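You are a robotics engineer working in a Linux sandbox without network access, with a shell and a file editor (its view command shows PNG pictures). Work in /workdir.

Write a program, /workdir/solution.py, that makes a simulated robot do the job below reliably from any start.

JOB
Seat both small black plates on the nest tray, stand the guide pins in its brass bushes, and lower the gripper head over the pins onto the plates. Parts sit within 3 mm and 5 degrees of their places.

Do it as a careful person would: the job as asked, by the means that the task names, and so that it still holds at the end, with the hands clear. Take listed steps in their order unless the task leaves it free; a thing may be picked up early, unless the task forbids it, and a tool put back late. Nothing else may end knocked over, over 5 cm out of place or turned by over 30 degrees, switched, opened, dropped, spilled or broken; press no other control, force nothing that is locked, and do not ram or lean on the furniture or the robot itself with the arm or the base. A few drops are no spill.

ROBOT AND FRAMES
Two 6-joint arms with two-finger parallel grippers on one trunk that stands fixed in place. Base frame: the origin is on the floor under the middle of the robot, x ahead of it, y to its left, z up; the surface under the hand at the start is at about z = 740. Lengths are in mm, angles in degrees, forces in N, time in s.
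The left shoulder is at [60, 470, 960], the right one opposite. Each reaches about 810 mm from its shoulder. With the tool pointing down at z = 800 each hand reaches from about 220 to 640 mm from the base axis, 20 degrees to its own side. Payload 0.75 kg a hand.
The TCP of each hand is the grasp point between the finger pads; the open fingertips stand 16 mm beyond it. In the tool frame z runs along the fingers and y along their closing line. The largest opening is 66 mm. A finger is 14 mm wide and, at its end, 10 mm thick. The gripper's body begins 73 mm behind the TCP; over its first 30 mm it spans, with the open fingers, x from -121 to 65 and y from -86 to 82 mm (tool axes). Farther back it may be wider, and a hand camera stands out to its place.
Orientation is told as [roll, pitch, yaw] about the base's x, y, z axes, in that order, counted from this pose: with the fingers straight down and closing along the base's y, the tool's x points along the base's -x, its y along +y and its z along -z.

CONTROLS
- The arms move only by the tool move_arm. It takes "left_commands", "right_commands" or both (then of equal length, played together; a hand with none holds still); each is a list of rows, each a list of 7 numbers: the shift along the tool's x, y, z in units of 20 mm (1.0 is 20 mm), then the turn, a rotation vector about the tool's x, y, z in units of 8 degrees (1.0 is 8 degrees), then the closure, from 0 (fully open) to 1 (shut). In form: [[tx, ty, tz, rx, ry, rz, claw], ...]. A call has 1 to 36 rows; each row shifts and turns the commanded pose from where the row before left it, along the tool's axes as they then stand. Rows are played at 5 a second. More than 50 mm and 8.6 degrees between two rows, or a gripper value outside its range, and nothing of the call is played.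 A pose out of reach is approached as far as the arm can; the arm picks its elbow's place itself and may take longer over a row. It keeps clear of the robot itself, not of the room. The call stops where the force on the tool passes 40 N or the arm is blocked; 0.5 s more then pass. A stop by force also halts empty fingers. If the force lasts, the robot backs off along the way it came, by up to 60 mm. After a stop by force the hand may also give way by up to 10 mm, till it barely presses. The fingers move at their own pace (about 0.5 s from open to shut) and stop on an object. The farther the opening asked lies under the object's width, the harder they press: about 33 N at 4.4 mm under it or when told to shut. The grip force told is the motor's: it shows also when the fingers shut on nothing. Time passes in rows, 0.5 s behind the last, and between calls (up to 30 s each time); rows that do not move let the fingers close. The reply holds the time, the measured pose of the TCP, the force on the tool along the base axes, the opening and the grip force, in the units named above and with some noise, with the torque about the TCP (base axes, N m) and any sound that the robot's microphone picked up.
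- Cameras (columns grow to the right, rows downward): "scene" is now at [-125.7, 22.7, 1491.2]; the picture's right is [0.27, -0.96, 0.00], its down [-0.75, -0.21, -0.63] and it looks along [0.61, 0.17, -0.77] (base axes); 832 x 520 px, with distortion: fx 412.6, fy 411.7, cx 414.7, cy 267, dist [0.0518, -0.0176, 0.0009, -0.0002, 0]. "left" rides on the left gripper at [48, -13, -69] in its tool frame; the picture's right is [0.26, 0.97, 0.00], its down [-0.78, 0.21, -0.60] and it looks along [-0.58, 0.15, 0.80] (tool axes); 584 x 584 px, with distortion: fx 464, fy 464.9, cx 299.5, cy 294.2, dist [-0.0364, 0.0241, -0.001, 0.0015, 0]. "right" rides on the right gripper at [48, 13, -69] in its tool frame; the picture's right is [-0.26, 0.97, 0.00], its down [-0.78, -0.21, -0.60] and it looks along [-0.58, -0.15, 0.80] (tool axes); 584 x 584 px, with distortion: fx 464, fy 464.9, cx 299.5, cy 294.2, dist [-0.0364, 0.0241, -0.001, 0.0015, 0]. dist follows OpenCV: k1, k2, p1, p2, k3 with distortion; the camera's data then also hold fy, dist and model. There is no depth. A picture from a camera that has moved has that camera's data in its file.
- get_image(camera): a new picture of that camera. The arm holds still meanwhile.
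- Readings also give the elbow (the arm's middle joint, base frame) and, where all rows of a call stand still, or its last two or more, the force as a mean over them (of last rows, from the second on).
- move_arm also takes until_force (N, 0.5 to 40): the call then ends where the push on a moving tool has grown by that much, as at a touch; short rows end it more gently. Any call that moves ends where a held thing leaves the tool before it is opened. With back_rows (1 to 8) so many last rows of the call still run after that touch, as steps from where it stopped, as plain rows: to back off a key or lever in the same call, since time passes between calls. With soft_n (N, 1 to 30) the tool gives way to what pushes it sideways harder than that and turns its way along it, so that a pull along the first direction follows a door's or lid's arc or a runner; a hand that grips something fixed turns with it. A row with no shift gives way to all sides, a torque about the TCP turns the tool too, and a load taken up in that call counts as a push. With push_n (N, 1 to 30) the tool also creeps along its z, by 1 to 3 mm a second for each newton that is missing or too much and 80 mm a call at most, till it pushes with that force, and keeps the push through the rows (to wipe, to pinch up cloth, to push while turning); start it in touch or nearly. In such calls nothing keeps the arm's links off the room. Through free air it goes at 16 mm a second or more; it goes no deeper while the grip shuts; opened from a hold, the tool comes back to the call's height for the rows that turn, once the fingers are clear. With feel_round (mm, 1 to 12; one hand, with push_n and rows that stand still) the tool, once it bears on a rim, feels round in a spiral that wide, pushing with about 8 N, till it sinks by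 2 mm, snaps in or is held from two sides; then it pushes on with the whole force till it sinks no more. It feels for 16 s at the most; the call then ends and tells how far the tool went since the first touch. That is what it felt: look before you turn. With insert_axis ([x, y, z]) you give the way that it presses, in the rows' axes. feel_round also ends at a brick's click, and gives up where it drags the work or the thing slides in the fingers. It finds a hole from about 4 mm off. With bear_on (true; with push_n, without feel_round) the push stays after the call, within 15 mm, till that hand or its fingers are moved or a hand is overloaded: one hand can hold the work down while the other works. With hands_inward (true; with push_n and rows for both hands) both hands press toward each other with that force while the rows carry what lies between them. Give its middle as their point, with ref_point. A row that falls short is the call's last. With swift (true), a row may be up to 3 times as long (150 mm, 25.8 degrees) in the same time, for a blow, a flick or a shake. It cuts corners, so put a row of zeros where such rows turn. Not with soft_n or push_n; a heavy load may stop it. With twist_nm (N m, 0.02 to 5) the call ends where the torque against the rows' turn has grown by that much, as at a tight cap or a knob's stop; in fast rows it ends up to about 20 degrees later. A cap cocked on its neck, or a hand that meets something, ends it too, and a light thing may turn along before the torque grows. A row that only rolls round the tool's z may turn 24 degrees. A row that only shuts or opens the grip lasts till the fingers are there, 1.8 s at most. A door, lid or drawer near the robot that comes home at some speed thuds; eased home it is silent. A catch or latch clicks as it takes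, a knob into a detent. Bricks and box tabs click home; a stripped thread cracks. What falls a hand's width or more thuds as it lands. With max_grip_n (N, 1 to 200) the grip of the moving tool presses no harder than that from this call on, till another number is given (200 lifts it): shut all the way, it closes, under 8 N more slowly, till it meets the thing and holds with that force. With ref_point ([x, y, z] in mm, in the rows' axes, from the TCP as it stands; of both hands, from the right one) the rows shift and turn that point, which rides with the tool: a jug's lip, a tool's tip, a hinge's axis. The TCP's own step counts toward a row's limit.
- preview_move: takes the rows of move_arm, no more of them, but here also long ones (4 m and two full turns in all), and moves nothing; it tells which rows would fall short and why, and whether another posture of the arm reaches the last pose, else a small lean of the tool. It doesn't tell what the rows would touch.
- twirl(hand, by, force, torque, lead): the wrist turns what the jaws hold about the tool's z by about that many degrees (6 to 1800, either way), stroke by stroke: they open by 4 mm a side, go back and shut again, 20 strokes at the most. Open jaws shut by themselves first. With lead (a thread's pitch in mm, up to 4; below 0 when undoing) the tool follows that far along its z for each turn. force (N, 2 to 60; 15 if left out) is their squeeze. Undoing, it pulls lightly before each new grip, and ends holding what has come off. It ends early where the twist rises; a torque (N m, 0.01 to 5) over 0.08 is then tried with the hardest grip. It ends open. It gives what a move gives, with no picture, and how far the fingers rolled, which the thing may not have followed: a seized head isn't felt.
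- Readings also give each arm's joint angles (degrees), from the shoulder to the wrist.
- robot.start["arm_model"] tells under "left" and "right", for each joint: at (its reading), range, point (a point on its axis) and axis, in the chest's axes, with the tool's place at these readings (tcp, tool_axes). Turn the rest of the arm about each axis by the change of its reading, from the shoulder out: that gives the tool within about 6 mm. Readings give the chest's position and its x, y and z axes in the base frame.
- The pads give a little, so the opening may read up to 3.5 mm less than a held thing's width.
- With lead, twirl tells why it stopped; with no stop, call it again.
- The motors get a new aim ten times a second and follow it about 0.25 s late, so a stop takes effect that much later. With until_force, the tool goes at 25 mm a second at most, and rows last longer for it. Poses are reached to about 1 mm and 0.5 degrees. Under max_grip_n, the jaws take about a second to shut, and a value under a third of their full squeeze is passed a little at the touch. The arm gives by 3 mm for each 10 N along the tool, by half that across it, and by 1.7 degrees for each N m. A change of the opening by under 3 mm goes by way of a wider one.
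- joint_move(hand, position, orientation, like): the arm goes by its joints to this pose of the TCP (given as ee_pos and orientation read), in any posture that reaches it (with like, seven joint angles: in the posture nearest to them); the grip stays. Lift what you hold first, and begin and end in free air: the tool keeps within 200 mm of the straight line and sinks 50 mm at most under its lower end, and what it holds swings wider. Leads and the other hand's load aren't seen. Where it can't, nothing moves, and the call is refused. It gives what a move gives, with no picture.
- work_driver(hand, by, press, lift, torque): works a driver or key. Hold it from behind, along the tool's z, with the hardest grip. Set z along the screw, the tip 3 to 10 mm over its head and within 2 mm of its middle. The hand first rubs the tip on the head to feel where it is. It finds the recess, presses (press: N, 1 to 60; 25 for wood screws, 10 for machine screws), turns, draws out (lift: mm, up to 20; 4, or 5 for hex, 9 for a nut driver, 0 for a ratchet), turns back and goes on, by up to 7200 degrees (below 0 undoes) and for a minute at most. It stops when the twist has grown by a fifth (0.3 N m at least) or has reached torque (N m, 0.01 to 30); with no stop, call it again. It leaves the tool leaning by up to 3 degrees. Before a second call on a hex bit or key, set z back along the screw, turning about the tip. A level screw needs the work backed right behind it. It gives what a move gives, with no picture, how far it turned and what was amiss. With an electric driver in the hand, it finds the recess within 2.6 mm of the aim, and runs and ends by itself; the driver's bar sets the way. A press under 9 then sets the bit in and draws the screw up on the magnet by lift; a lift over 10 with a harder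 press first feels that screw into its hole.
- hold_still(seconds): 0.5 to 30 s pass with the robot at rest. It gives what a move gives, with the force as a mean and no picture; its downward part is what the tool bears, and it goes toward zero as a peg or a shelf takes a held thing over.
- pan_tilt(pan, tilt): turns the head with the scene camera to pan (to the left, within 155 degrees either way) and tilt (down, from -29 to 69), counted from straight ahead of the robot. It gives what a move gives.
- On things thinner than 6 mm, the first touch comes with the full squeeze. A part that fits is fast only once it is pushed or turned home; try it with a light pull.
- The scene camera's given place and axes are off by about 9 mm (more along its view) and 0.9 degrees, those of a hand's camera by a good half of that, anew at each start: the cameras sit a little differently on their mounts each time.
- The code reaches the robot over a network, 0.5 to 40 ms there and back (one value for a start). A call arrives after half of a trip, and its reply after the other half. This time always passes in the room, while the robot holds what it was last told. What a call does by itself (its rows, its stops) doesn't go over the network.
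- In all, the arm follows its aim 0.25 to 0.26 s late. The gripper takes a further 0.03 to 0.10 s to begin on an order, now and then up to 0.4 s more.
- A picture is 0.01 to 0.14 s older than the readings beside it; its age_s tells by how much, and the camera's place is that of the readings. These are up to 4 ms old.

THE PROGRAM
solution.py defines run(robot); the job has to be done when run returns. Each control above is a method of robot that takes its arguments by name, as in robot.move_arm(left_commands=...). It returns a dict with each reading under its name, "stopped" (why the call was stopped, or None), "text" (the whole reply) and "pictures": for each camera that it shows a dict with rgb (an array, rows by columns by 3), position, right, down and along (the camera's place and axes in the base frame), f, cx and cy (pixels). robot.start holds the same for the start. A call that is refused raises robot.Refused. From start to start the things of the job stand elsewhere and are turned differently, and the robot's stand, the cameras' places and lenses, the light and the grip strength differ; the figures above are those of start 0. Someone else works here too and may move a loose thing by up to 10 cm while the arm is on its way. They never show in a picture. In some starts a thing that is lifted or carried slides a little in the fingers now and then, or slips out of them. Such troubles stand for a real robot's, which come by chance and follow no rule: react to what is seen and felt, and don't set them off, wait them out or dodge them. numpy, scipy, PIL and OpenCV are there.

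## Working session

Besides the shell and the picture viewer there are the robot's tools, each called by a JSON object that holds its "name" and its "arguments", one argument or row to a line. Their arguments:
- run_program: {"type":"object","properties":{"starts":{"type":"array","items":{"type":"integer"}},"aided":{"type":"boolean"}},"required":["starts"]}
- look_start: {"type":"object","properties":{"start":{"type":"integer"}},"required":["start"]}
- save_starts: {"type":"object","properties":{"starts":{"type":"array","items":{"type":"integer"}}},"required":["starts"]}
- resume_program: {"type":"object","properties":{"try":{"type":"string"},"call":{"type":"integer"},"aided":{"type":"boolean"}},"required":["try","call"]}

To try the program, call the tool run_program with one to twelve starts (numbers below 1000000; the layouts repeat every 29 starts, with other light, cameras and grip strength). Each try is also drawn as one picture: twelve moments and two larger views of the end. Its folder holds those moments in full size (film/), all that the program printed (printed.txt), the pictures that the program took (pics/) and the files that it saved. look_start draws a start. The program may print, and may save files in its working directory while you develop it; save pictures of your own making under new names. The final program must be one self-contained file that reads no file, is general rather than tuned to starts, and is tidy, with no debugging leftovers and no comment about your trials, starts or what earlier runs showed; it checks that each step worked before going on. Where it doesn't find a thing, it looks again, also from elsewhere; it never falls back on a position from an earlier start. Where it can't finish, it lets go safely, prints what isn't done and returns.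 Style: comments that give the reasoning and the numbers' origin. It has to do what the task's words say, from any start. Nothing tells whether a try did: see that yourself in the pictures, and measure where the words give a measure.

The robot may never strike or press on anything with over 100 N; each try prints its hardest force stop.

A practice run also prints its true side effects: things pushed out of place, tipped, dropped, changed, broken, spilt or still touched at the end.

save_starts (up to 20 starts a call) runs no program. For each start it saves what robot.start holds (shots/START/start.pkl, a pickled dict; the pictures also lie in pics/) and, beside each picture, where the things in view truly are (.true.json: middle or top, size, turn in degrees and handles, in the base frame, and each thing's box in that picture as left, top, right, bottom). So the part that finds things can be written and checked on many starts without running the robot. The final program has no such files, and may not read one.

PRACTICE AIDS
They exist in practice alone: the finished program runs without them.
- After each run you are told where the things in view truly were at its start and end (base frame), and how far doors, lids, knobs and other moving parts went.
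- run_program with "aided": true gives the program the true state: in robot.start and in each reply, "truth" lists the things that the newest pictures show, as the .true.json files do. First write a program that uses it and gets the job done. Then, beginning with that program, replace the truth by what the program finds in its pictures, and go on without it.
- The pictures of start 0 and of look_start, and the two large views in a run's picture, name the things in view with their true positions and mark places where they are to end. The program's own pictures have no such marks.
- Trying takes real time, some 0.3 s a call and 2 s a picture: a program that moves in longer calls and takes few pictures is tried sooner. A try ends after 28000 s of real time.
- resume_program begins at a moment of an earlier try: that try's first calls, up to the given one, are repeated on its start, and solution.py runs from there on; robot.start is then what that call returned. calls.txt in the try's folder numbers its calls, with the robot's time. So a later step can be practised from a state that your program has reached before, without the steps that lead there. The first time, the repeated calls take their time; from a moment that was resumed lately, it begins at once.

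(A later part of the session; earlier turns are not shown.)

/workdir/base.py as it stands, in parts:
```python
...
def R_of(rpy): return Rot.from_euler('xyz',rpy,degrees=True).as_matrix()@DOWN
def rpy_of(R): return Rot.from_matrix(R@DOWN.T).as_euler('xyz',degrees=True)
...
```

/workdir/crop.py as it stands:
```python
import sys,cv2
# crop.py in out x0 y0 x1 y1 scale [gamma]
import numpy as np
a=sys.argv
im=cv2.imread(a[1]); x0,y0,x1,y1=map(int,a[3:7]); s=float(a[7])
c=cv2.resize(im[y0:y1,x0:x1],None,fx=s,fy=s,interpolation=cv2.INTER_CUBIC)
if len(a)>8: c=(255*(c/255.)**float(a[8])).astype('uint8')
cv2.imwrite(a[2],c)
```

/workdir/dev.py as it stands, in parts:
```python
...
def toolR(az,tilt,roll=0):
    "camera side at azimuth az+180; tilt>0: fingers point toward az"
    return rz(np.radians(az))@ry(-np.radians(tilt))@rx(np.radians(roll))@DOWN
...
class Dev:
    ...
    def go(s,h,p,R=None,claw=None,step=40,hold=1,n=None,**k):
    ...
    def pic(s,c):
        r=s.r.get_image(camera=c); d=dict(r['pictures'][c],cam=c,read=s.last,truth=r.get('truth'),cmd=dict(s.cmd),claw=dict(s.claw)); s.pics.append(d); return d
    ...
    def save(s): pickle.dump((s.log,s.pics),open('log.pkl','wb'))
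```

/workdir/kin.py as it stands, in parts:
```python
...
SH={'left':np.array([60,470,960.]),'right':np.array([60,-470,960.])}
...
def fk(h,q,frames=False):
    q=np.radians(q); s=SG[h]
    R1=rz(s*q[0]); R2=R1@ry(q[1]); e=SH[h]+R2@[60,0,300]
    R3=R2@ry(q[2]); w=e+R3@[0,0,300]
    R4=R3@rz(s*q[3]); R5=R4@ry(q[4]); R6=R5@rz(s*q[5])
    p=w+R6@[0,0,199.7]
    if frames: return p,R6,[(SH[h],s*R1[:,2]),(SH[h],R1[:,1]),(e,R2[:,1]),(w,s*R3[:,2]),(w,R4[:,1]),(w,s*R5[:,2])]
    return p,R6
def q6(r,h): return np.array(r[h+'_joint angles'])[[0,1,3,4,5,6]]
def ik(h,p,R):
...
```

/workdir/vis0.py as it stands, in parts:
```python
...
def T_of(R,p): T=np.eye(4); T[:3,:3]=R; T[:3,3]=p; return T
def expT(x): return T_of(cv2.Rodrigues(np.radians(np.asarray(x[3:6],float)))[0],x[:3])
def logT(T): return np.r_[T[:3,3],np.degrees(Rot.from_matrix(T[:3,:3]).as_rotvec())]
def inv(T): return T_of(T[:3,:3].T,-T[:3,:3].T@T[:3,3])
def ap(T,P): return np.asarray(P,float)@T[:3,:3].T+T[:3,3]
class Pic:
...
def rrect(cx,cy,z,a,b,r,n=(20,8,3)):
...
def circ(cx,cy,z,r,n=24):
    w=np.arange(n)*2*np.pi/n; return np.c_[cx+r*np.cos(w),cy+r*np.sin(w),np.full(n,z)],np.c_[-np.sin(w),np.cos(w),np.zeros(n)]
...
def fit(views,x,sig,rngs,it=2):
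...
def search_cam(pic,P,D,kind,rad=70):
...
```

View /workdir/v/a.png

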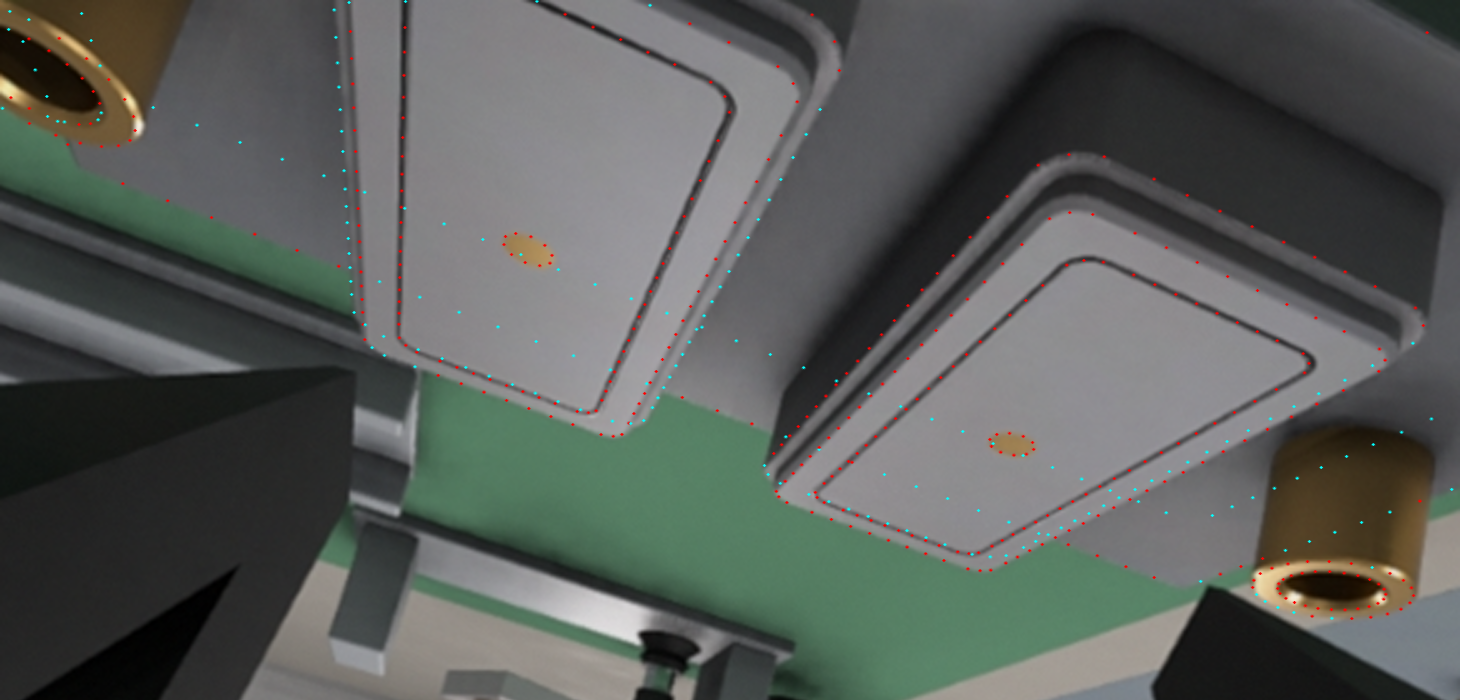

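```bash
cd /workdir; cat > t4.py <<'E'
from vis0 import *
from scipy.optimize import least_squares
log,pics=pickle.load(open('runs/005_start0/log.pkl','rb'))
Ts=pickle.load(open('T5b.pkl','rb')); C=np.array([315,190,770.])
np.set_printoptions(suppress=True,precision=2,linewidth=160)
def grav(h,q):
    p,R,fr=fk(h,q,True); e,w=fr[2][0],fr[3][0]
    ms=[(1,0.8,(SH[h]+e)/2),(2,0.7,(e+w)/2),(5,0.8,w+R@[-10,0,100])]
    return np.array([sum(m*9.81e-3*np.cross(c-o,[0,0,-1])@a for k,m,c in ms if k>=j) for j,(o,a) in enumerate(fr)])
for h in('left','right'):
    D=[]
    for i,T in Ts.items():
        d=pics[i]
        if d['cam']!=h: continue
        p=Pic(d); r=d['read']; Tr=T_of(R_of(r[h+'_orientation']),r[h+'_ee_pos']); M=inv(Tr)@p.T0
        q=ik(h,Tr[:3,3],Tr[:3,:3]); qc=ik(h,*d['cmd'][h]); D.append((i,T,M,q,q6(r,h),qc))
        print(i,M[:3,3],logT(M)[3:],'q',q.round(0),'q-cmd',q-qc,'g',grav(h,q))
    M=D[0][2]
    for mode in range(4):
      for src in(0,1):
        def res(x):
            o=[]
            for i,T,_,q,qr,qc in D:
                q=(q,qr)[src]; g=grav(h,q)
                qq=q+x[:6]+(mode>=1)*x[12:18]*g+(mode>=2)*x[18:24]*np.tanh(g/0.03)+(mode>=3)*x[24:30]*np.tanh((qc-q)/.1)
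                p,R=fk(h,qq); Tc=T_of(R,p)@M@expT(x[6:12])
                o.append(np.r_[ap(inv(Tc),C)-ap(inv(T),C),logT(inv(Tc)@T)[3:]*3])
            return np.r_[np.concatenate(o),x[:6]/2*.5,x[6:9]/4*.5,x[9:12]/.5*.5,x[12:]/3*.5]
        s=least_squares(res,np.zeros(30)); r=s.fun[:6*len(D)].reshape(-1,6)
        print(h,mode,src,'rms',np.sqrt((r**2).mean(0)),'\n    off',s.x[:6],'cam',s.x[6:12],'\n    k',s.x[12:18],'bl',s.x[18:24],s.x[24:])
E
python3 t4.py
```

```text
1 [ 49.47 -12.9  -71.17] [-31.16 -24.02  72.39] q [54.  7. 95.  7. 84. 53.] q-cmd [ 0.43 -0.18  0.2  -0.68 -0.12  0.49] g [ 0.    5.05  3.28 -0.04 -0.03 -0.  ]
2 [ 49.22 -10.8  -68.81] [-31.06 -24.02  72.32] q [42. 24. 85. 16. 90. 39.] q-cmd [ 0.2  -0.16 -0.19 -0.56 -0.11  0.65] g [ 0.    6.29  3.02 -0.16 -0.2  -0.  ]
3 [ 49.24 -14.3  -70.37] [-31.25 -23.87  72.55] q [49. 26. 81.  4. 98.  9.] q-cmd [-0.04  0.   -0.74 -0.28  0.88  0.43] g [ 0.    6.43  2.98 -0.04 -0.26 -0.  ]
4 [ 49.05 -12.25 -71.26] [-31.04 -23.91  72.47] q [ 57. -11. 117.  -1.  74.  18.] q-cmd [ 0.11  0.61 -1.48 -0.53  1.24  0.15] g [ 0.    3.4   3.32  0.03  0.07 -0.  ]
5 [ 48.16 -12.67 -70.41] [-31.17 -24.05  72.46] q [ 43. -13. 118.  -0.  74. -37.] q-cmd [ 0.47  0.88 -1.84 -0.42  1.16  0.59] g [ 0.    3.19  3.31 -0.04  0.06 -0.  ]
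6 [ 49.15 -12.12 -70.09] [-31.25 -23.98  72.55] q [ 57.  20.  87. -10.  97. -22.] q-cmd [ 0.24 -0.1  -0.95 -0.4   1.    0.27] g [ 0.    5.95  3.01  0.1  -0.24 -0.  ]
7 [ 49.17 -12.88 -70.88] [-31.15 -23.95  72.46] q [ 46.   1. 107. -11.  73. -80.] q-cmd [ 0.64  0.97 -1.53 -0.71  1.13  0.94] g [ 0.    4.46  3.2   0.07 -0.02  0.  ]
8 [ 47.56 -13.93 -70.72] [-31.24 -24.02  72.47] q [  48.    1.  107.  -15.   65. -117.] q-cmd [ 0.38  1.15 -1.94 -0.53  1.44  0.23] g [0.   4.49 3.27 0.11 0.05 0.  ]
9 [ 47.57 -15.03 -69.42] [-31.32 -24.04  72.61] q [  65.  -13.  107.  -30.   80. -101.] q-cmd [ 0.41  1.53 -1.59 -0.27  1.42  0.03] g [0.   3.32 3.44 0.32 0.05 0.  ]
10 [ 48.35 -14.13 -69.47] [-31.36 -23.95  72.67] q [ 65.  17.  66. -20. 121. -42.] q-cmd [ 0.29  0.84 -2.19 -1.08  1.46 -0.78] g [ 0.    5.77  3.09  0.19 -0.24 -0.  ]
11 [ 48.55 -11.32 -69.98] [-31.08 -24.05  72.52] q [47. 14. 91. 14. 80. 74.] q-cmd [ 0.55  1.25 -1.88 -0.95  1.2   0.96] g [ 0.    5.65  3.23 -0.11 -0.05 -0.  ]
12 [ 48.96 -12.25 -69.54] [-31.1  -24.2   72.36] q [ 44.  12.  93.  15.  72. 100.] q-cmd [ 0.38  1.12 -1.81 -0.59  1.29  0.63] g [ 0.    5.54  3.29 -0.11  0.01 -0.  ]
13 [ 47.27 -11.19 -70.2 ] [-31.15 -24.1   72.34] q [ 39.   5. 103.  17.  61. 122.] q-cmd [ 0.77  1.02 -1.89 -1.09  1.22  1.02] g [ 0.    4.94  3.33 -0.14  0.1   0.  ]
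14 [ 50.02 -12.91 -71.29] [-31.2  -23.95  72.57] q [ 50.  12. 100.   9.  71.  67.] q-cmd [ 0.09 -0.37 -0.48 -0.59  0.51  0.91] g [ 0.    5.39  3.12 -0.04 -0.02  0.  ]
left 0 0 rms [0.76 0.63 0.99 0.59 0.53 0.36] 
    off [-1.39 -0.39  0.26  3.82 -0.09  2.89] cam [-1.93  1.6   7.88  0.08  0.17 -0.06] 
    k [0. 0. 0. 0. 0. 0.] bl [0. 0. 0. 0. 0. 0.] [0. 0. 0. 0. 0. 0.]
left 0 1 rms [0.75 0.63 0.8  0.54 0.58 0.4 ] 
    off [-1.39 -0.47  0.24  3.82  0.    2.95] cam [-1.78  1.48  8.45  0.06  0.16 -0.08] 
    k [0. 0. 0. 0. 0. 0.] bl [0. 0. 0. 0. 0. 0.] [0. 0. 0. 0. 0. 0.]
left 1 0 rms [0.76 0.61 0.89 0.6  0.46 0.34] 
    off [-1.39 -0.93 -0.35  3.81 -0.06  2.89] cam [-1.93  1.42  8.17  0.11  0.16 -0.07] 
    k [0.   0.09 0.19 0.2  0.13 0.28] bl [0. 0. 0. 0. 0. 0.] [0. 0. 0. 0. 0. 0.]
left 1 1 rms [0.59 0.64 0.74 0.5  0.5  0.36] 
    off [-1.42 -0.75  1.79  3.83  0.11  2.93] cam [-1.89  1.3   9.01  0.08  0.15 -0.08] 
    k [ 0.    0.04 -0.49  0.04  0.62  0.36] bl [0. 0. 0. 0. 0. 0.] [0. 0. 0. 0. 0. 0.]
left 2 0 rms [0.75 0.59 0.86 0.62 0.41 0.39] 
    off [-1.38 -0.28 -0.18  3.8  -0.15  2.9 ] cam [-1.9   1.62  7.72  0.1   0.15 -0.08] 
    k [-0.    0.09  0.29  0.21 -0.02  0.08] bl [ 0.   -0.63 -0.4  -0.03 -0.    2.68] [0. 0. 0. 0. 0. 0.]
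left 2 1 rms [0.47 0.63 0.73 0.52 0.44 0.42] 
    off [-1.42 -0.22  0.47  3.84  0.04  2.94] cam [-1.87  1.42  8.55  0.07  0.15 -0.09] 
    k [ 0.    0.04 -0.38 -0.38  0.86  0.09] bl [-0.   -0.5   1.05  0.06 -0.06  2.97] [0. 0. 0. 0. 0. 0.]
left 3 0 rms [0.5  0.5  0.88 0.53 0.37 0.35] 
    off [-1.36 -0.31 -0.48  1.11 -0.03  3.01] cam [-1.84  1.62  7.57  0.1   0.16 -0.09] 
    k [ 0.    0.12  0.56  0.28 -0.02  0.08] bl [ 0.   -0.69 -1.08 -0.02 -0.01  2.59] [0.08 0.   0.14 2.74 0.17 0.21]
left 3 1 rms [0.35 0.63 0.73 0.46 0.43 0.3 ] 
    off [-1.31 -0.22  0.31  0.47  0.07  3.03] cam [-1.74  1.5   8.33  0.05  0.15 -0.09] 
    k [-0.    0.04 -0.24  0.    0.61  0.07] bl [-0.   -0.49  0.71  0.02 -0.04  2.32] [0.16 0.03 0.07 3.41 0.09 0.19]
17 [ 47.3   12.53 -70.65] [-25.79 -33.48 100.79] q [ 65.  28.  60.   4.  83. -25.] q-cmd [-0.01  0.19 -0.3  -0.37  0.16  0.14] g [ 0.    7.19  3.57 -0.09  0.19 -0.  ]
18 [ 46.06  11.25 -70.96] [-25.59 -33.36 100.73] q [78. 31. 54. -3. 85. 18.] q-cmd [ 0.35 -0.68  1.05 -0.44 -0.33  0.2 ] g [ 0.    7.45  3.57  0.07  0.2  -0.  ]
19 [ 46.79  11.23 -70.33] [-25.61 -33.28 100.76] q [72. 32. 76. -2. 53.  3.] q-cmd [ 0.31  0.92 -0.87 -0.68  0.57  0.61] g [ 0.    7.44  3.56  0.02  0.33 -0.  ]
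20 [ 47.64  12.1  -69.99] [-25.41 -33.44 100.73] q [80. 39. 55. -8. 74. 31.] q-cmd [ 0.23  0.22 -0.49 -0.25  0.53 -0.13] g [ 0.    7.99  3.62  0.14  0.24 -0.  ]
22 [ 47.06  11.88 -69.65] [-25.71 -33.32 100.76] q [ 65.  49.  41.  -1. 100.  -5.] q-cmd [ 0.04 -0.44  0.42 -0.12  0.1  -0.08] g [ 0.    8.26  3.32  0.01 -0.06 -0.  ]
right 0 0 rms [0.6  0.72 0.71 0.23 0.37 0.38] 
    off [-0.06 -1.02  0.82  1.8  -2.06  0.45] cam [-3.03  2.74 -7.58  0.51 -0.33 -0.16] 
    k [0. 0. 0. 0. 0. 0.] bl [0. 0. 0. 0. 0. 0.] [0. 0. 0. 0. 0. 0.]
right 0 1 rms [0.57 0.78 0.51 0.18 0.35 0.3 ] 
    off [ 0.1  -1.11  0.7   1.66 -1.99  0.6 ] cam [-4.04  1.37 -6.72  0.55 -0.24 -0.06] 
    k [0. 0. 0. 0. 0. 0.] bl [0. 0. 0. 0. 0. 0.] [0. 0. 0. 0. 0. 0.]
right 1 0 rms [0.59 0.25 0.33 0.3  0.28 0.34] 
    off [-0.06 -1.89  2.48  1.72 -1.68  0.46] cam [-2.92  3.34 -7.15  0.07 -0.16 -0.03] 
    k [ 0.    0.12 -0.47  2.13  0.16 -0.02] bl [0. 0. 0. 0. 0. 0.] [0. 0. 0. 0. 0. 0.]
right 1 1 rms [0.53 0.26 0.31 0.3  0.3  0.3 ] 
    off [ 0.1  -1.59  1.74  1.59 -1.63  0.61] cam [-3.78  2.85 -6.72  0.03 -0.07  0.06] 
    k [ 0.    0.07 -0.24  2.45 -0.42 -0.02] bl [0. 0. 0. 0. 0. 0.] [0. 0. 0. 0. 0. 0.]
right 2 0 rms [0.47 0.13 0.33 0.26 0.24 0.4 ] 
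    off [-0.03 -0.61  1.04  1.7  -1.51  0.46] cam [-3.02  3.59 -6.28 -0.16 -0.11  0.01] 
    k [-0.    0.12 -0.69  1.21  0.32 -0.01] bl [-0.   -1.37  2.33  0.22  0.   -0.46] [0. 0. 0. 0. 0. 0.]
right 2 1 rms [0.27 0.26 0.26 0.3  0.26 0.37] 
    off [ 0.14 -0.56  0.54  1.54 -1.4   0.64] cam [-3.83  3.21 -5.22 -0.23  0.    0.12] 
    k [ 0.    0.08 -0.2   1.64  0.18 -0.01] bl [-0.   -1.27  1.21  0.25 -0.11 -0.36] [0. 0. 0. 0. 0. 0.]
right 3 0 rms [0.15 0.1  0.13 0.22 0.26 0.25] 
    off [-0.01 -0.7   0.31  2.55 -0.8   0.55] cam [-3.98  1.7  -3.56 -0.12 -0.05  0.07] 
    k [ 0.    0.15 -0.18  1.92  1.58 -0.  ] bl [-0.   -1.58  0.69  0.07 -0.4  -0.11] [-0.12  0.29  0.44 -0.94  0.26 -0.1 ]
right 3 1 rms [0.14 0.07 0.17 0.15 0.3  0.2 ] 
    off [ 0.11 -0.72  0.34  1.93 -0.51  0.65] cam [-4.39  1.87 -2.67 -0.06 -0.09  0.06] 
    k [ 0.    0.13 -0.14  1.79  0.81 -0.01] bl [ 0.   -1.62  0.78  0.07 -0.13 -0.26] [-0.13  0.34  0.65 -0.27  0.99 -0.05]
```

```bash
cd /workdir; cat > solution.py <<'E'
import sys; sys.path.insert(0,'/workdir')
from dev import *
np.set_printoptions(suppress=True,precision=2,linewidth=160)
def run(robot):
    d=Dev(robot)
    T=[t for t in robot.start['truth'] if t['name']=='nest tray'][0]['centre']
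    d.go('right',[280,-330,1050],toolR(0,0))
    h='left'
    d.go(h,[T[0]-25,T[1],900],toolR(0,0))
    p0=np.array([T[0]-25,T[1],870.])
    d.go(h,p0); d.pic(h)
    for k in range(4):
        d.last=r=robot.hold_still(seconds=1); d.log.append(dict(r,cmd=dict(d.cmd)))
    d.pic(h)
    for ax in (2,0,1):
        for s in [-2,-4,-6,-8,-10,-12,-10,-8,-6,-4,-2,0,2,4,6,8,10,12,10,8,6,4,2,0]:
            d.go(h,p0+s*np.eye(3)[ax],hold=1)
            if s in(-12,0,12): d.pic(h)
    d.save()
E
```

```text
(no output)
```

{"name": "run_program", "arguments": {
  "starts": [0],
  "aided": true
}}

```text
start 0: the program ran to its end; ended at 80 s after 93 calls; force stops 0; side effects: none; picture: runs/006_start0/film.png
truly, at the start (base frame, mm): small black plate middle [563.0, 62.0, 744.0], turned -99.0 degrees; guide pin middle [277.0, 21.0, 792.0], turned -91.0 degrees; small black plate middle [345.0, -114.0, 752.0], turned -159.0 degrees; guide pin middle [327.0, 20.0, 792.0], turned -91.0 degrees; gripper head middle [567.0, 254.0, 793.0], turned 59.0 degrees; red plug middle [392.0, 401.0, 746.0], turned -90.0 degrees; nest tray middle [315.0, 190.0, 757.0], turned -90.0 degrees; blue plug middle [324.0, 401.0, 746.0], turned -90.0 degrees; parking stand middle [556.0, 193.0, 761.0], turned -90.0 degrees; pin block middle [302.0, 21.0, 752.0], turned -91.0 degrees; case middle [301.0, -176.0, 748.0], turned -106.0 degrees; yellow plug middle [256.0, 401.0, 746.0], turned -90.0 degrees; red plug middle [426.0, 491.0, 746.0], turned -90.0 degrees; blue plug middle [358.0, 491.0, 746.0], turned -90.0 degrees; yellow plug middle [290.0, 491.0, 746.0], turned -90.0 degrees; ribbed rest middle [455.0, 65.0, 748.0], turned -90.0 degrees
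truly, at the end (base frame, mm): small black plate middle [563.0, 62.0, 744.0], turned -99.0 degrees; guide pin middle [277.0, 21.0, 792.0], turned -91.0 degrees; small black plate middle [345.0, -114.0, 752.0], turned -159.0 degrees; guide pin middle [327.0, 20.0, 792.0], turned -91.0 degrees; gripper head middle [567.0, 254.0, 793.0], turned 59.0 degrees; nest tray middle [315.0, 190.0, 757.0], turned -90.0 degrees; pin block middle [302.0, 21.0, 752.0], turned -91.0 degrees; ribbed rest middle [455.0, 65.0, 748.0], turned -90.0 degrees; blue plug middle [324.0, 401.0, 746.0], turned -90.0 degrees; yellow plug middle [256.0, 401.0, 746.0], turned -90.0 degrees; red plug middle [392.0, 401.0, 746.0], turned -90.0 degrees; parking stand middle [556.0, 193.0, 761.0], turned -90.0 degrees; brown mailer left front ear middle [280.0, -365.0, 741.0], turned to -0.0 degrees (shut 90.0, open 0.0); brown mailer left wall top middle [353.0, -320.0, 741.0], turned to -0.0 degrees (shut 90.0, open 0.0); brown mailer left outer wall middle [353.0, -352.0, 741.0], turned to -0.0 degrees (shut 90.0, open 0.0); brown mailer left inner wall middle [353.0, -289.0, 741.0], turned to -0.0 degrees (shut 90.0, open 0.0)
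truly, parts that move: brown mailer left front ear turns from 90 (shut) to 0 (open) degrees: -0 at the start, -0 to -0 on the way, -0 at the end; brown mailer left wall top turns from 90 (shut) to 0 (open) degrees: -0 at the start, -0 to -0 on the way, -0 at the end; brown mailer left outer wall turns from 90 (shut) to 0 (open) degrees: -0 at the start, -0 to -0 on the way, -0 at the end; brown mailer left inner wall turns from 90 (shut) to 0 (open) degrees: -0 at the start, -0 to -0 on the way, -0 at the end; brown mailer front wall turns from 90 (shut) to 0 (open) degrees: 0 at the start, 0 to 0 on the way, 0 at the end; brown mailer left back ear turns from 90 (shut) to 0 (open) degrees: 0 at the start, 0 to 0 on the way, 0 at the end
```

```bash
cd /workdir; cat > t5.py <<'E'
from vis0 import *
import glob
np.set_printoptions(suppress=True,precision=1,linewidth=160,sign=' ')
log,pics=pickle.load(open(sorted(glob.glob('runs/*/log.pkl'))[-1],'rb'))
h='left';p0=np.array([290,190,870])
for r in log[3:60]:
    qc=ik(h,*r['cmd'][h]); q=q6(r,h)
    print(r['time_s'],r['cmd'][h][0]-p0,np.array(r[h+'_ee_pos'])-p0,fk(h,q)[0]-p0,q,q-qc,r[h+'_force'])
E
python3 t5.py
```

```text
5.0 [ 0.  0.  0.] [ 3.5 -2.2  4.6] [ 3.3 -2.4  5.2] [ 50.7  11.  113.1  -0.6  55.4  51. ] [ 0.1 -0.2 -0.9 -0.6  0.6  0.4] [0.4, -0.1, 2.0]
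6.5 [ 0.  0.  0.] [ 3.3 -1.9  4.3] [ 3.3 -2.4  5.2] [ 50.7  11.  113.1  -0.6  55.4  51. ] [ 0.1 -0.2 -0.9 -0.6  0.6  0.4] [-0.2, -1.0, 2.2]
8.0 [ 0.  0.  0.] [ 2.1 -2.5  4. ] [ 2.9 -1.9  4.7] [ 50.7  11.  113.2  -0.6  55.4  51. ] [ 0.1 -0.2 -0.8 -0.6  0.6  0.4] [0.1, -0.9, 1.5]
9.5 [ 0.  0.  0.] [ 2.  -2.3  3.8] [ 2.8 -1.8  4.1] [ 50.7  11.1 113.2  -0.6  55.4  51. ] [ 0.1 -0.1 -0.8 -0.6  0.6  0.4] [-0.6, 0.5, 1.8]
11.0 [ 0.  0.  0.] [ 1.9 -2.2  3.6] [ 3.1 -2.   4.1] [ 50.7  11.1 113.2  -0.6  55.3  51. ] [ 0.1 -0.1 -0.8 -0.6  0.5  0.4] [-0.4, -0.4, 1.2]
12.0 [ 0.  0. -2.] [ 3.2 -2.1  2.1] [ 3.5 -2.6  2.8] [ 50.7  11.3 113.2  -0.6  55.   51. ] [ 0.1 -0.1 -0.9 -0.6  0.6  0.4] [0.3, -1.5, 2.6]
12.9 [ 0.  0. -4.] [ 3.5 -2.   1.7] [ 3.5 -2.6  1.3] [ 50.7  11.4 113.4  -0.6  54.6  51. ] [ 0.1 -0.3 -0.9 -0.6  0.5  0.4] [0.6, -0.1, 1.5]
13.8 [ 0.  0. -6.] [ 2.9 -2.9 -1.1] [ 3.2 -2.3 -1.4] [ 50.7  11.7 113.6  -0.6  54.2  51. ] [ 0.1 -0.2 -0.8 -0.6  0.5  0.4] [0.4, -0.8, 2.5]
14.7 [ 0.  0. -8.] [ 2.8 -2.6 -4.8] [ 3.3 -2.4 -4.8] [ 50.7  12.1 113.8  -0.6  53.6  51. ] [ 0.1 -0.  -0.7 -0.6  0.2  0.4] [0.7, 0.0, 2.6]
15.6 [  0.   0. -10.] [ 3.3 -2.4 -5.4] [ 3.7 -2.8 -5.5] [ 50.7  12.2 113.8  -0.6  53.4  51. ] [ 0.1 -0.1 -0.9 -0.6  0.4  0.4] [-0.1, -0.2, 2.5]
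16.5 [  0.   0. -12.] [ 3.  -2.2 -8.5] [ 3.  -2.  -9.1] [ 50.7  12.5 114.2  -0.6  52.8  51. ] [ 0.1 -0.1 -0.6 -0.6  0.2  0.4] [0.6, 0.4, 1.6]
18.2 [  0.   0. -10.] [ 1.7  0.3 -9.4] [ 1.   0.4 -9.1] [ 50.7  12.5 114.2  -0.6  53.7  51. ] [ 0.1  0.2 -0.5 -0.6  0.7  0.4] [-1.2, 1.0, -0.7]
19.1 [ 0.  0. -8.] [ 1.3  0.8 -9. ] [ 0.5  1.  -8.6] [ 50.7  12.5 114.1  -0.6  54.1  51. ] [ 0.1  0.4 -0.4 -0.6  0.7  0.4] [-0.9, 0.6, -1.1]
20.1 [ 0.  0. -6.] [ 0.4  1.  -9.4] [ 0.1  1.5 -8.6] [ 50.7  12.5 114.1  -0.6  54.3  51. ] [ 0.1  0.6 -0.3 -0.6  0.6  0.4] [-1.0, 0.8, -3.5]
21.0 [ 0.  0. -4.] [-1.3  2.6 -6.7] [-0.5  2.3 -7.6] [ 50.7  12.4 114.   -0.6  54.8  51. ] [ 0.1  0.7 -0.3 -0.6  0.7  0.4] [-0.4, -0.6, -3.0]
21.9 [ 0.  0. -2.] [ 0.4  2.1 -4.6] [ 0.4  1.2 -5.2] [ 50.7  12.3 113.6  -0.6  55.2  51. ] [ 0.1  0.9 -0.5 -0.6  0.8  0.4] [0.0, 0.5, -3.2]
22.8 [ 0.  0.  0.] [ 0.3  1.5 -4.5] [ 0.3  1.3 -3.3] [ 50.7  12.  113.6  -0.6  55.4  51. ] [ 0.1  0.8 -0.4 -0.6  0.6  0.4] [0.6, -0.4, -3.2]
23.7 [ 0.  0.  2.] [-0.7  2.  -1. ] [ 0.   1.7 -1.2] [ 50.7  11.8 113.4  -0.6  56.   51. ] [ 0.1  0.8 -0.4 -0.6  0.8  0.4] [0.4, -0.3, -2.7]
24.6 [ 0.  0.  4.] [ 0.4  1.2  0.1] [-0.4  1.2 -0.1] [ 50.8  11.7 113.3  -0.6  56.2  51. ] [ 0.2  0.9 -0.4 -0.6  0.7  0.4] [0.6, -1.0, -3.9]
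25.5 [ 0.  0.  6.] [ 0.2  0.7  1.3] [-0.3  1.1  2. ] [ 50.8  11.5 113.1  -0.6  56.6  51. ] [ 0.2  0.9 -0.4 -0.6  0.7  0.4] [0.5, 0.3, -2.0]
26.4 [ 0.  0.  8.] [ 0.9  2.2  4.3] [-0.5  1.4  3.7] [ 50.8  11.3 113.   -0.6  57.   51. ] [ 0.2  1.  -0.4 -0.6  0.7  0.4] [0.3, 0.2, -2.6]
27.3 [  0.   0.  10.] [-0.8  2.5  6. ] [-0.4  1.3  5.9] [ 50.8  11.1 112.8  -0.6  57.4  51. ] [ 0.2  1.  -0.4 -0.6  0.8  0.4] [0.2, 0.1, -2.8]
28.2 [  0.   0.  12.] [ 0.3  2.4  9.7] [-0.   0.8  9.1] [ 50.8  10.8 112.5  -0.6  57.9  51. ] [ 0.2  0.9 -0.6 -0.6  0.9  0.4] [-0.4, -1.1, -2.3]
29.1 [  0.   0.  10.] [ 0.5  2.2  9.9] [-0.   0.8  9.1] [ 50.8  10.8 112.5  -0.6  57.9  51. ] [ 0.2  0.7 -0.7 -0.6  1.3  0.4] [0.8, -1.5, -1.1]
30.0 [ 0.  0.  8.] [ 0.9 -0.6  9.1] [ 1.1 -0.5  9.1] [ 50.8  10.8 112.5  -0.6  57.4  51. ] [ 0.2  0.5 -0.9 -0.6  1.1  0.4] [1.6, -2.2, -0.3]
30.9 [ 0.  0.  6.] [ 1.8 -0.5  9.6] [ 2.  -1.6  9. ] [ 50.8  10.8 112.5  -0.6  57.   51. ] [ 0.2  0.2 -1.  -0.6  1.1  0.4] [1.6, -1.3, -0.2]
31.8 [ 0.  0.  4.] [ 2.5 -3.   8.5] [ 2.6 -2.4  9. ] [ 50.8  10.8 112.5  -0.6  56.7  51.1] [ 0.2  0.  -1.2 -0.6  1.2  0.5] [1.2, -1.2, 0.8]
32.7 [ 0.  0.  2.] [ 3.7 -3.7 10.7] [ 3.1 -3.   8.6] [ 50.8  10.8 112.6  -0.6  56.3  51.1] [ 0.2 -0.2 -1.2 -0.6  1.1  0.5] [0.7, -0.9, 1.2]
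33.6 [ 0.  0.  0.] [ 3.2 -1.7  7.7] [ 3.2 -3.1  7.7] [ 50.8  10.8 112.8  -0.6  55.9  51.1] [ 0.2 -0.4 -1.2 -0.6  1.1  0.5] [1.4, 0.2, 2.2]
35.3 [-2.  0.  0.] [ 1.4 -1.3  6. ] [ 1.  -2.5  6. ] [ 51.   10.8 113.2  -0.6  55.7  51.4] [ 0.2 -0.2 -1.1 -0.6  1.   0.6] [0.2, -0.4, 0.8]
36.2 [-4.  0.  0.] [-2.4 -3.3  4.9] [-0.5 -3.8  5.6] [ 51.3  10.8 113.3  -0.6  55.5  51.6] [ 0.2 -0.  -1.3 -0.6  0.9  0.5] [0.6, -0.9, 1.2]
37.1 [-6.  0.  0.] [-3.2 -3.8  4.4] [-2.7 -3.   4.3] [ 51.5  10.8 113.6  -0.6  55.5  51.8] [ 0.2  0.2 -1.3 -0.6  1.   0.5] [1.5, -1.6, 1.6]
38.0 [-8.  0.  0.] [-4.9 -2.4  3.7] [-4.1 -2.2  3. ] [ 51.6  10.8 113.9  -0.6  55.4  52. ] [ 0.   0.4 -1.2 -0.6  1.   0.4] [2.3, -2.2, 0.6]
38.9 [-10.   0.   0.] [-7.1 -2.   1.2] [-6.4 -2.4  2.1] [ 51.9  10.8 114.1  -0.6  55.4  52.2] [ 0.1  0.6 -1.3 -0.6  1.1  0.4] [2.1, -2.5, -0.1]
39.8 [-12.   0.   0.] [-8.5 -1.4  1. ] [-9.3 -1.7  0.4] [ 52.2  10.8 114.5  -0.6  55.3  52.5] [ 0.1  0.8 -1.2 -0.6  1.   0.4] [2.5, -3.6, -0.4]
40.8 [-10.   0.   0.] [-8.5 -1.4  1. ] [-9.3 -1.7  0.4] [ 52.2  10.8 114.5  -0.6  55.3  52.5] [ 0.4  0.6 -0.9 -0.6  1.   0.7] [0.9, -1.1, -0.9]
41.7 [-8.  0.  0.] [-8.2 -0.8  0.1] [-8.8 -1.4  0.4] [ 52.1  10.8 114.5  -0.6  55.3  52.3] [ 0.5  0.4 -0.6 -0.6  0.9  0.7] [-0.1, -1.0, -0.6]
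42.6 [-6.  0.  0.] [-7.1 -0.1  0.9] [-7.1 -0.4  0.8] [ 51.8  10.8 114.4  -0.6  55.4  52.1] [ 0.5  0.2 -0.5 -0.6  0.9  0.8] [-2.0, 0.4, -1.7]
43.5 [-4.  0.  0.] [-5.  -0.3  2.1] [-4.9 -0.3  1.7] [ 51.5  10.8 114.2  -0.6  55.4  51.9] [ 0.4 -0.  -0.4 -0.6  0.8  0.8] [-1.4, 1.2, -0.1]
44.4 [-2.  0.  0.] [-2.8 -1.3  4.3] [-2.5 -1.2  3.4] [ 51.3  10.8 113.8  -0.6  55.5  51.7] [ 0.5 -0.2 -0.5 -0.6  0.8  0.9] [-1.6, 2.5, 0.8]
45.3 [ 0.  0.  0.] [ 0.2 -1.1  3.7] [-0.4 -1.8  4.1] [ 51.1  10.9 113.5  -0.6  55.5  51.4] [ 0.5 -0.3 -0.5 -0.6  0.7  0.8] [-3.2, 4.0, -0.4]
46.2 [ 2.  0.  0.] [ 2.2  0.1  4.7] [ 1.6 -1.2  4.3] [ 50.8  11.  113.3  -0.6  55.6  51.1] [ 0.4 -0.4 -0.4 -0.6  0.7  0.7] [-3.2, 1.8, -0.7]
47.1 [ 4.  0.  0.] [ 3.7 -1.9  4.3] [ 3.5 -1.5  4.1] [ 50.6  11.3 112.9  -0.6  55.8  50.8] [ 0.5 -0.3 -0.5 -0.6  0.8  0.7] [-2.2, 3.1, 0.1]
48.0 [ 6.  0.  0.] [ 6.1 -0.4  4.3] [ 5.7 -1.2  4.3] [ 50.3  11.4 112.7  -0.6  55.8  50.5] [ 0.4 -0.4 -0.4 -0.6  0.7  0.6] [-3.0, 3.7, 0.0]
48.9 [ 8.  0.  0.] [ 8.5 -1.9  5. ] [ 8.2 -2.2  4.6] [ 50.1  11.7 112.2  -0.6  55.9  50.4] [ 0.5 -0.3 -0.6 -0.6  0.7  0.8] [-3.1, 2.1, -0.8]
49.8 [ 10.   0.   0.] [ 8.9  0.   4.4] [ 8.9 -1.   3.9] [ 49.9  11.8 112.2  -0.6  56.   50.2] [ 0.5 -0.4 -0.3 -0.6  0.7  0.8] [-2.3, 3.8, -0.2]
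50.7 [ 12.   0.   0.] [10.7 -1.1  5.6] [11.6 -1.2  4.4] [ 49.6  12.  111.8  -0.6  56.1  49.9] [ 0.4 -0.4 -0.4 -0.6  0.7  0.7] [-3.0, 3.6, -1.0]
51.6 [ 10.   0.   0.] [10.8 -1.2  5.7] [12.  -1.7  4.8] [ 49.6  12.  111.7  -0.6  56.1  49.9] [ 0.2 -0.2 -0.8 -0.6  0.8  0.5] [-1.5, 2.1, 0.1]
53.3 [ 8.  0.  0.] [10.6 -2.9  3.6] [10.4 -2.8  4.2] [ 49.9  12.1 111.7  -0.6  56.1  50.2] [ 0.3  0.1 -1.1 -0.6  0.9  0.6] [0.6, 0.0, -0.9]
54.2 [ 6.  0.  0.] [ 9.4 -3.1  4.6] [ 9.3 -3.5  4.8] [ 50.1  12.  111.7  -0.6  56.2  50.3] [ 0.2  0.2 -1.4 -0.6  1.1  0.4] [0.7, -2.5, 0.3]
55.1 [ 4.  0.  0.] [ 7.1 -3.4  4.8] [ 7.4 -4.3  4.4] [ 50.4  12.  111.8  -0.6  56.2  50.6] [ 0.3  0.4 -1.6 -0.6  1.2  0.5] [2.9, -2.5, -0.3]
56.0 [ 2.  0.  0.] [ 4.9 -3.3  2.7] [ 4.8 -3.1  2.7] [ 50.6  12.  112.2  -0.6  56.2  50.8] [ 0.2  0.6 -1.5 -0.6  1.3  0.4] [3.6, -2.7, -1.5]
56.9 [ 0.  0.  0.] [ 3.4 -2.4  0.8] [ 2.6 -2.5  0.9] [ 50.8  12.  112.6  -0.6  56.   51.1] [ 0.2  0.8 -1.4 -0.6  1.2  0.5] [2.6, -2.4, -0.6]
57.8 [ 0. -2.  0.] [ 2.2 -2.2  1. ] [ 2.1 -2.9  0.9] [ 50.9  12.  112.6  -0.6  56.   51.3] [ 0.1  0.5 -1.  -0.6  1.1  0.5] [1.5, -0.6, -1.0]
58.7 [ 0. -4.  0.] [ 1.2 -3.8  1.9] [ 1.5 -4.2  1.4] [ 51.1  12.  112.5  -0.6  56.   51.5] [ 0.1  0.3 -0.8 -0.6  1.   0.5] [-0.4, 1.7, -0.1]
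59.6 [ 0. -6.  0.] [ 0.  -5.8  2.7] [ 0.8 -6.4  2.7] [ 51.4  12.  112.2  -0.6  56.2  51.8] [ 0.2  0.1 -0.7 -0.6  1.   0.6] [-1.0, 1.2, -1.0]
60.5 [ 0. -8.  0.] [ 1.  -7.2  4.1] [ 1.  -8.6  4.4] [ 51.6  12.  111.8  -0.6  56.4  51.9] [ 0.2 -0.2 -0.7 -0.6  1.1  0.5] [-1.4, 3.1, -1.1]
```

```bash
cd /workdir; cat >> vis0.py <<'E'
def tray_model(cam):
    L=[(rrect(0,s*32,31.3,37.5,14.5,3.5),1) for s in(1,-1)]+[(circ(0,s*32,31.3,2.9,10),0) for s in(1,-1)]+[(circ(0,s*84,34,r),0) for s in(1,-1) for r in(10.1,6.8)]+[(rrect(0,0,13.5,57.25,99.6,0,(20,30,0)),0)]+[(rrect(0,s*32,31.3,42.5,19.4,4),0) for s in(1,-1)]
    return np.vstack([l[0][0] for l in L]),np.vstack([l[0][1] for l in L]),np.concatenate([np.full(len(l[0][0]),l[1]) for l in L])
def grav(h,q):
    p,R,fr=fk(h,q,True); e,w=fr[2][0],fr[3][0]
    ms=[(1,0.8,(SH[h]+e)/2),(2,0.7,(e+w)/2),(5,0.8,w+R@[-10,0,100])]
    return np.array([sum(m*9.81e-3*np.cross(c-o,[0,0,-1])@a for k,m,c in ms if k>=j) for j,(o,a) in enumerate(fr)])
np.set_printoptions(suppress=True,precision=2,linewidth=170)
E
cat > t6.py <<'E'
from vis0 import *
from scipy.optimize import least_squares
log,pics=pickle.load(open('runs/006_start0/log.pkl','rb')); C=np.array([315,190,740.]);h='left'
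P,D,k=tray_model(0);P=P+C
M=inv(T_of(*fk(h,q6(pics[0]['read'],h))[::-1]))@Pic(pics[0]).T0
for d in pics:
    p=Pic(d); s,p.T=search_cam(p,P,D,k)
    x,r,o=fit(lambda x:[(p,p.T@expT(x),P,D,k)],np.zeros(6),[10]*3+[3]*3,[6,5,4,3,2,2]); p.T=p.T@expT(x)
    q=q6(d['read'],h); Tt=p.T@inv(M); qt=ik(h,Tt[:3,3],Tt[:3,:3]); pp,R=fk(h,q)
    print(d['cmd'][h][0]-[290,190,870],Tt[:3,3]-pp,logT(Tt@inv(T_of(R,pp)))[3:],qt-q,q-ik(h,*d['cmd'][h]))
# command model
data=[]
for run in('004','005','006'):
    L=pickle.load(open(f'runs/{run}_start0/log.pkl','rb'))
    if run=='004': continue
    L=L[0]; st=L[0]
    for h in('left','right'):
        T0=T_of(R_of(st[h+'_orientation']),st[h+'_ee_pos']); qp=q6(st,h); Tp=T0
        for r in L[1:]:
            Tc=T_of(*r['cmd'][h][::-1]); q=q6(r,h)
            if np.abs(Tc-Tp).max()>1e-6:
                Tm=Tc@expT(0.1*logT(inv(Tc)@Tp)); a=ik(h,Tm[:3,3],Tm[:3,:3]); b=ik(h,Tc[:3,3],Tc[:3,:3])
                if a is not None and b is not None: data.append((h,T0,inv(T0)@Tc,q,np.sign(q-qp)*(np.abs(q-qp)>.15) if run=='006' else np.sign(b-a)*(np.abs(b-a)>.15)))
            qp=q;Tp=Tc
for h in('left','right'):
    DD=[d for d in data if d[0]==h]
    def res(x):
        o=[]
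        for _,T0,Tr,q,sg in DD:
            Tc=T0@expT(x[:6])@Tr; qc=ik(h,Tc[:3,3],Tc[:3,:3]); e=q-qc-x[6:12]*grav(h,q)+x[12:18]*sg
            o.append(e*np.where(sg==0,0.2,1))
        return np.r_[np.concatenate(o),x*0.01]
    s=least_squares(res,np.zeros(18),loss='soft_l1',f_scale=.1); T=DD[0][1]@expT(s.x[:6])
    print(h,s.x[:6],rpy_of(T[:3,:3]),'k',s.x[6:12],'w',s.x[12:],np.sqrt((s.fun[:-18].reshape(-1,6)**2).mean(0)))
E
python3 t6.py
```

```text
[0. 0. 0.] [ 3.32 -2.28 -2.41] [-2.34  2.68  6.48] [-2.07  0.8  -0.55  4.29 -0.34  1.99] [ 0.1  -0.21 -0.88 -0.6   0.59  0.4 ]
[0. 0. 0.] [ 3.11 -1.92 -2.42] [-2.3   2.68  6.49] [-2.08  0.75 -0.49  4.27 -0.32  1.99] [ 0.1  -0.11 -0.78 -0.6   0.49  0.4 ]
[  0.   0. -12.] [ 3.62 -2.01 -2.15] [-2.31  2.57  6.61] [-2.08  0.75 -0.56  4.3  -0.32  1.95] [ 0.1  -0.08 -0.58 -0.6   0.16  0.4 ]
[0. 0. 0.] [ 2.94 -2.11 -2.96] [-2.13  2.6   6.58] [-2.03  0.86 -0.54  4.19 -0.3   2.1 ] [ 0.1   0.79 -0.38 -0.6   0.59  0.4 ]
[ 0.  0. 12.] [ 3.19 -2.01 -2.66] [-2.27  2.63  6.58] [-2.14  0.78 -0.48  4.22 -0.38  2.11] [ 0.2   0.88 -0.59 -0.6   0.92  0.4 ]
[0. 0. 0.] [ 3.65 -2.09 -2.49] [-2.37  2.6   6.48] [-2.1   0.77 -0.5   4.21 -0.45  2.03] [ 0.2  -0.41 -1.18 -0.6   1.09  0.5 ]
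[-12.   0.   0.] [ 3.2  -2.07 -2.58] [-2.13  2.61  6.57] [-2.08  0.79 -0.51  4.16 -0.35  2.07] [ 0.1   0.76 -1.21 -0.6   1.04  0.4 ]
[0. 0. 0.] [ 3.62 -2.03 -2.6 ] [-2.25  2.62  6.61] [-2.11  0.82 -0.55  4.2  -0.36  2.11] [ 0.5  -0.31 -0.48 -0.6   0.69  0.8 ]
[12.  0.  0.] [ 3.59 -2.11 -2.62] [-2.3   2.6   6.55] [-2.05  0.85 -0.61  4.18 -0.3   2.15] [ 0.44 -0.43 -0.38 -0.6   0.7   0.74]
[0. 0. 0.] [ 3.42 -2.15 -2.43] [-2.26  2.57  6.54] [-2.07  0.78 -0.55  4.19 -0.35  2.08] [ 0.2   0.79 -1.38 -0.6   1.19  0.5 ]
[  0. -12.   0.] [ 3.48 -1.71 -2.38] [-2.26  2.63  6.48] [-2.09  0.7  -0.45  4.16 -0.4   2.08] [ 0.23 -0.28 -0.69 -0.6   0.97  0.53]
[0. 0. 0.] [ 3.49 -1.78 -2.49] [-2.25  2.59  6.56] [-2.12  0.76 -0.51  4.19 -0.35  2.06] [ 0.2   0.89 -1.78 -0.6   1.59  0.5 ]
[ 0. 12.  0.] [ 3.35 -2.43 -2.37] [-2.26  2.49  6.51] [-2.04  0.83 -0.61  4.15 -0.3   2.08] [ 0.04  0.93 -1.69 -0.6   1.47  0.44]
[0. 0. 0.] [ 3.34 -1.87 -2.29] [-2.29  2.65  6.47] [-2.11  0.76 -0.52  4.23 -0.29  1.99] [-0.2  -0.31 -0.88 -0.6   1.09  0.1 ]
left [ 0.39 -1.39 -6.43 -0.42 -0.36  0.04] [ 0.82  0.44 -0.14] k [-0.    0.13 -0.16  0.58 -1.52  9.69] w [0.08 0.6  0.4  0.13 0.18 0.07] [0.14 0.65 0.85 0.56 0.95 0.89]
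right [ 0.67  0.51 -8.71 -0.87 -0.67 -0.02] [ 0.07 -0.27  0.32] k [ 0.    0.14  0.12  2.29  0.43 -0.62] w [0.09 0.62 0.35 0.12 0.16 0.18] [0.16 0.36 0.4  0.15 0.18 0.25]
```

```bash
cd /workdir; python3 - <<'E'
import cv2,numpy as np
T=[]
for f in('012','014'):
    im=cv2.imread(f'runs/004_start0/pics/{f}_left.png'); c=cv2.resize(im[120:],None,fx=1.5,fy=1.5,interpolation=cv2.INTER_CUBIC)
    T.append((255*np.clip(c/130.,0,1)**.7).astype('u1'))
cv2.imwrite('v/a.png',np.hstack(T))
E
python3 crop.py runs/004_start0/film/$(ls runs/004_start0/film | head -1) v/b.png 500 140 680 300 5 0.55; ls runs/004_start0/film
```

```text
00_0s.png
01_0s.png
02_3s.png
03_3s.png
04_9s.png
05_9s.png
06_14s.png
07_14s.png
08_20s.png
09_20s.png
10_21s.png
11_21s.png
```

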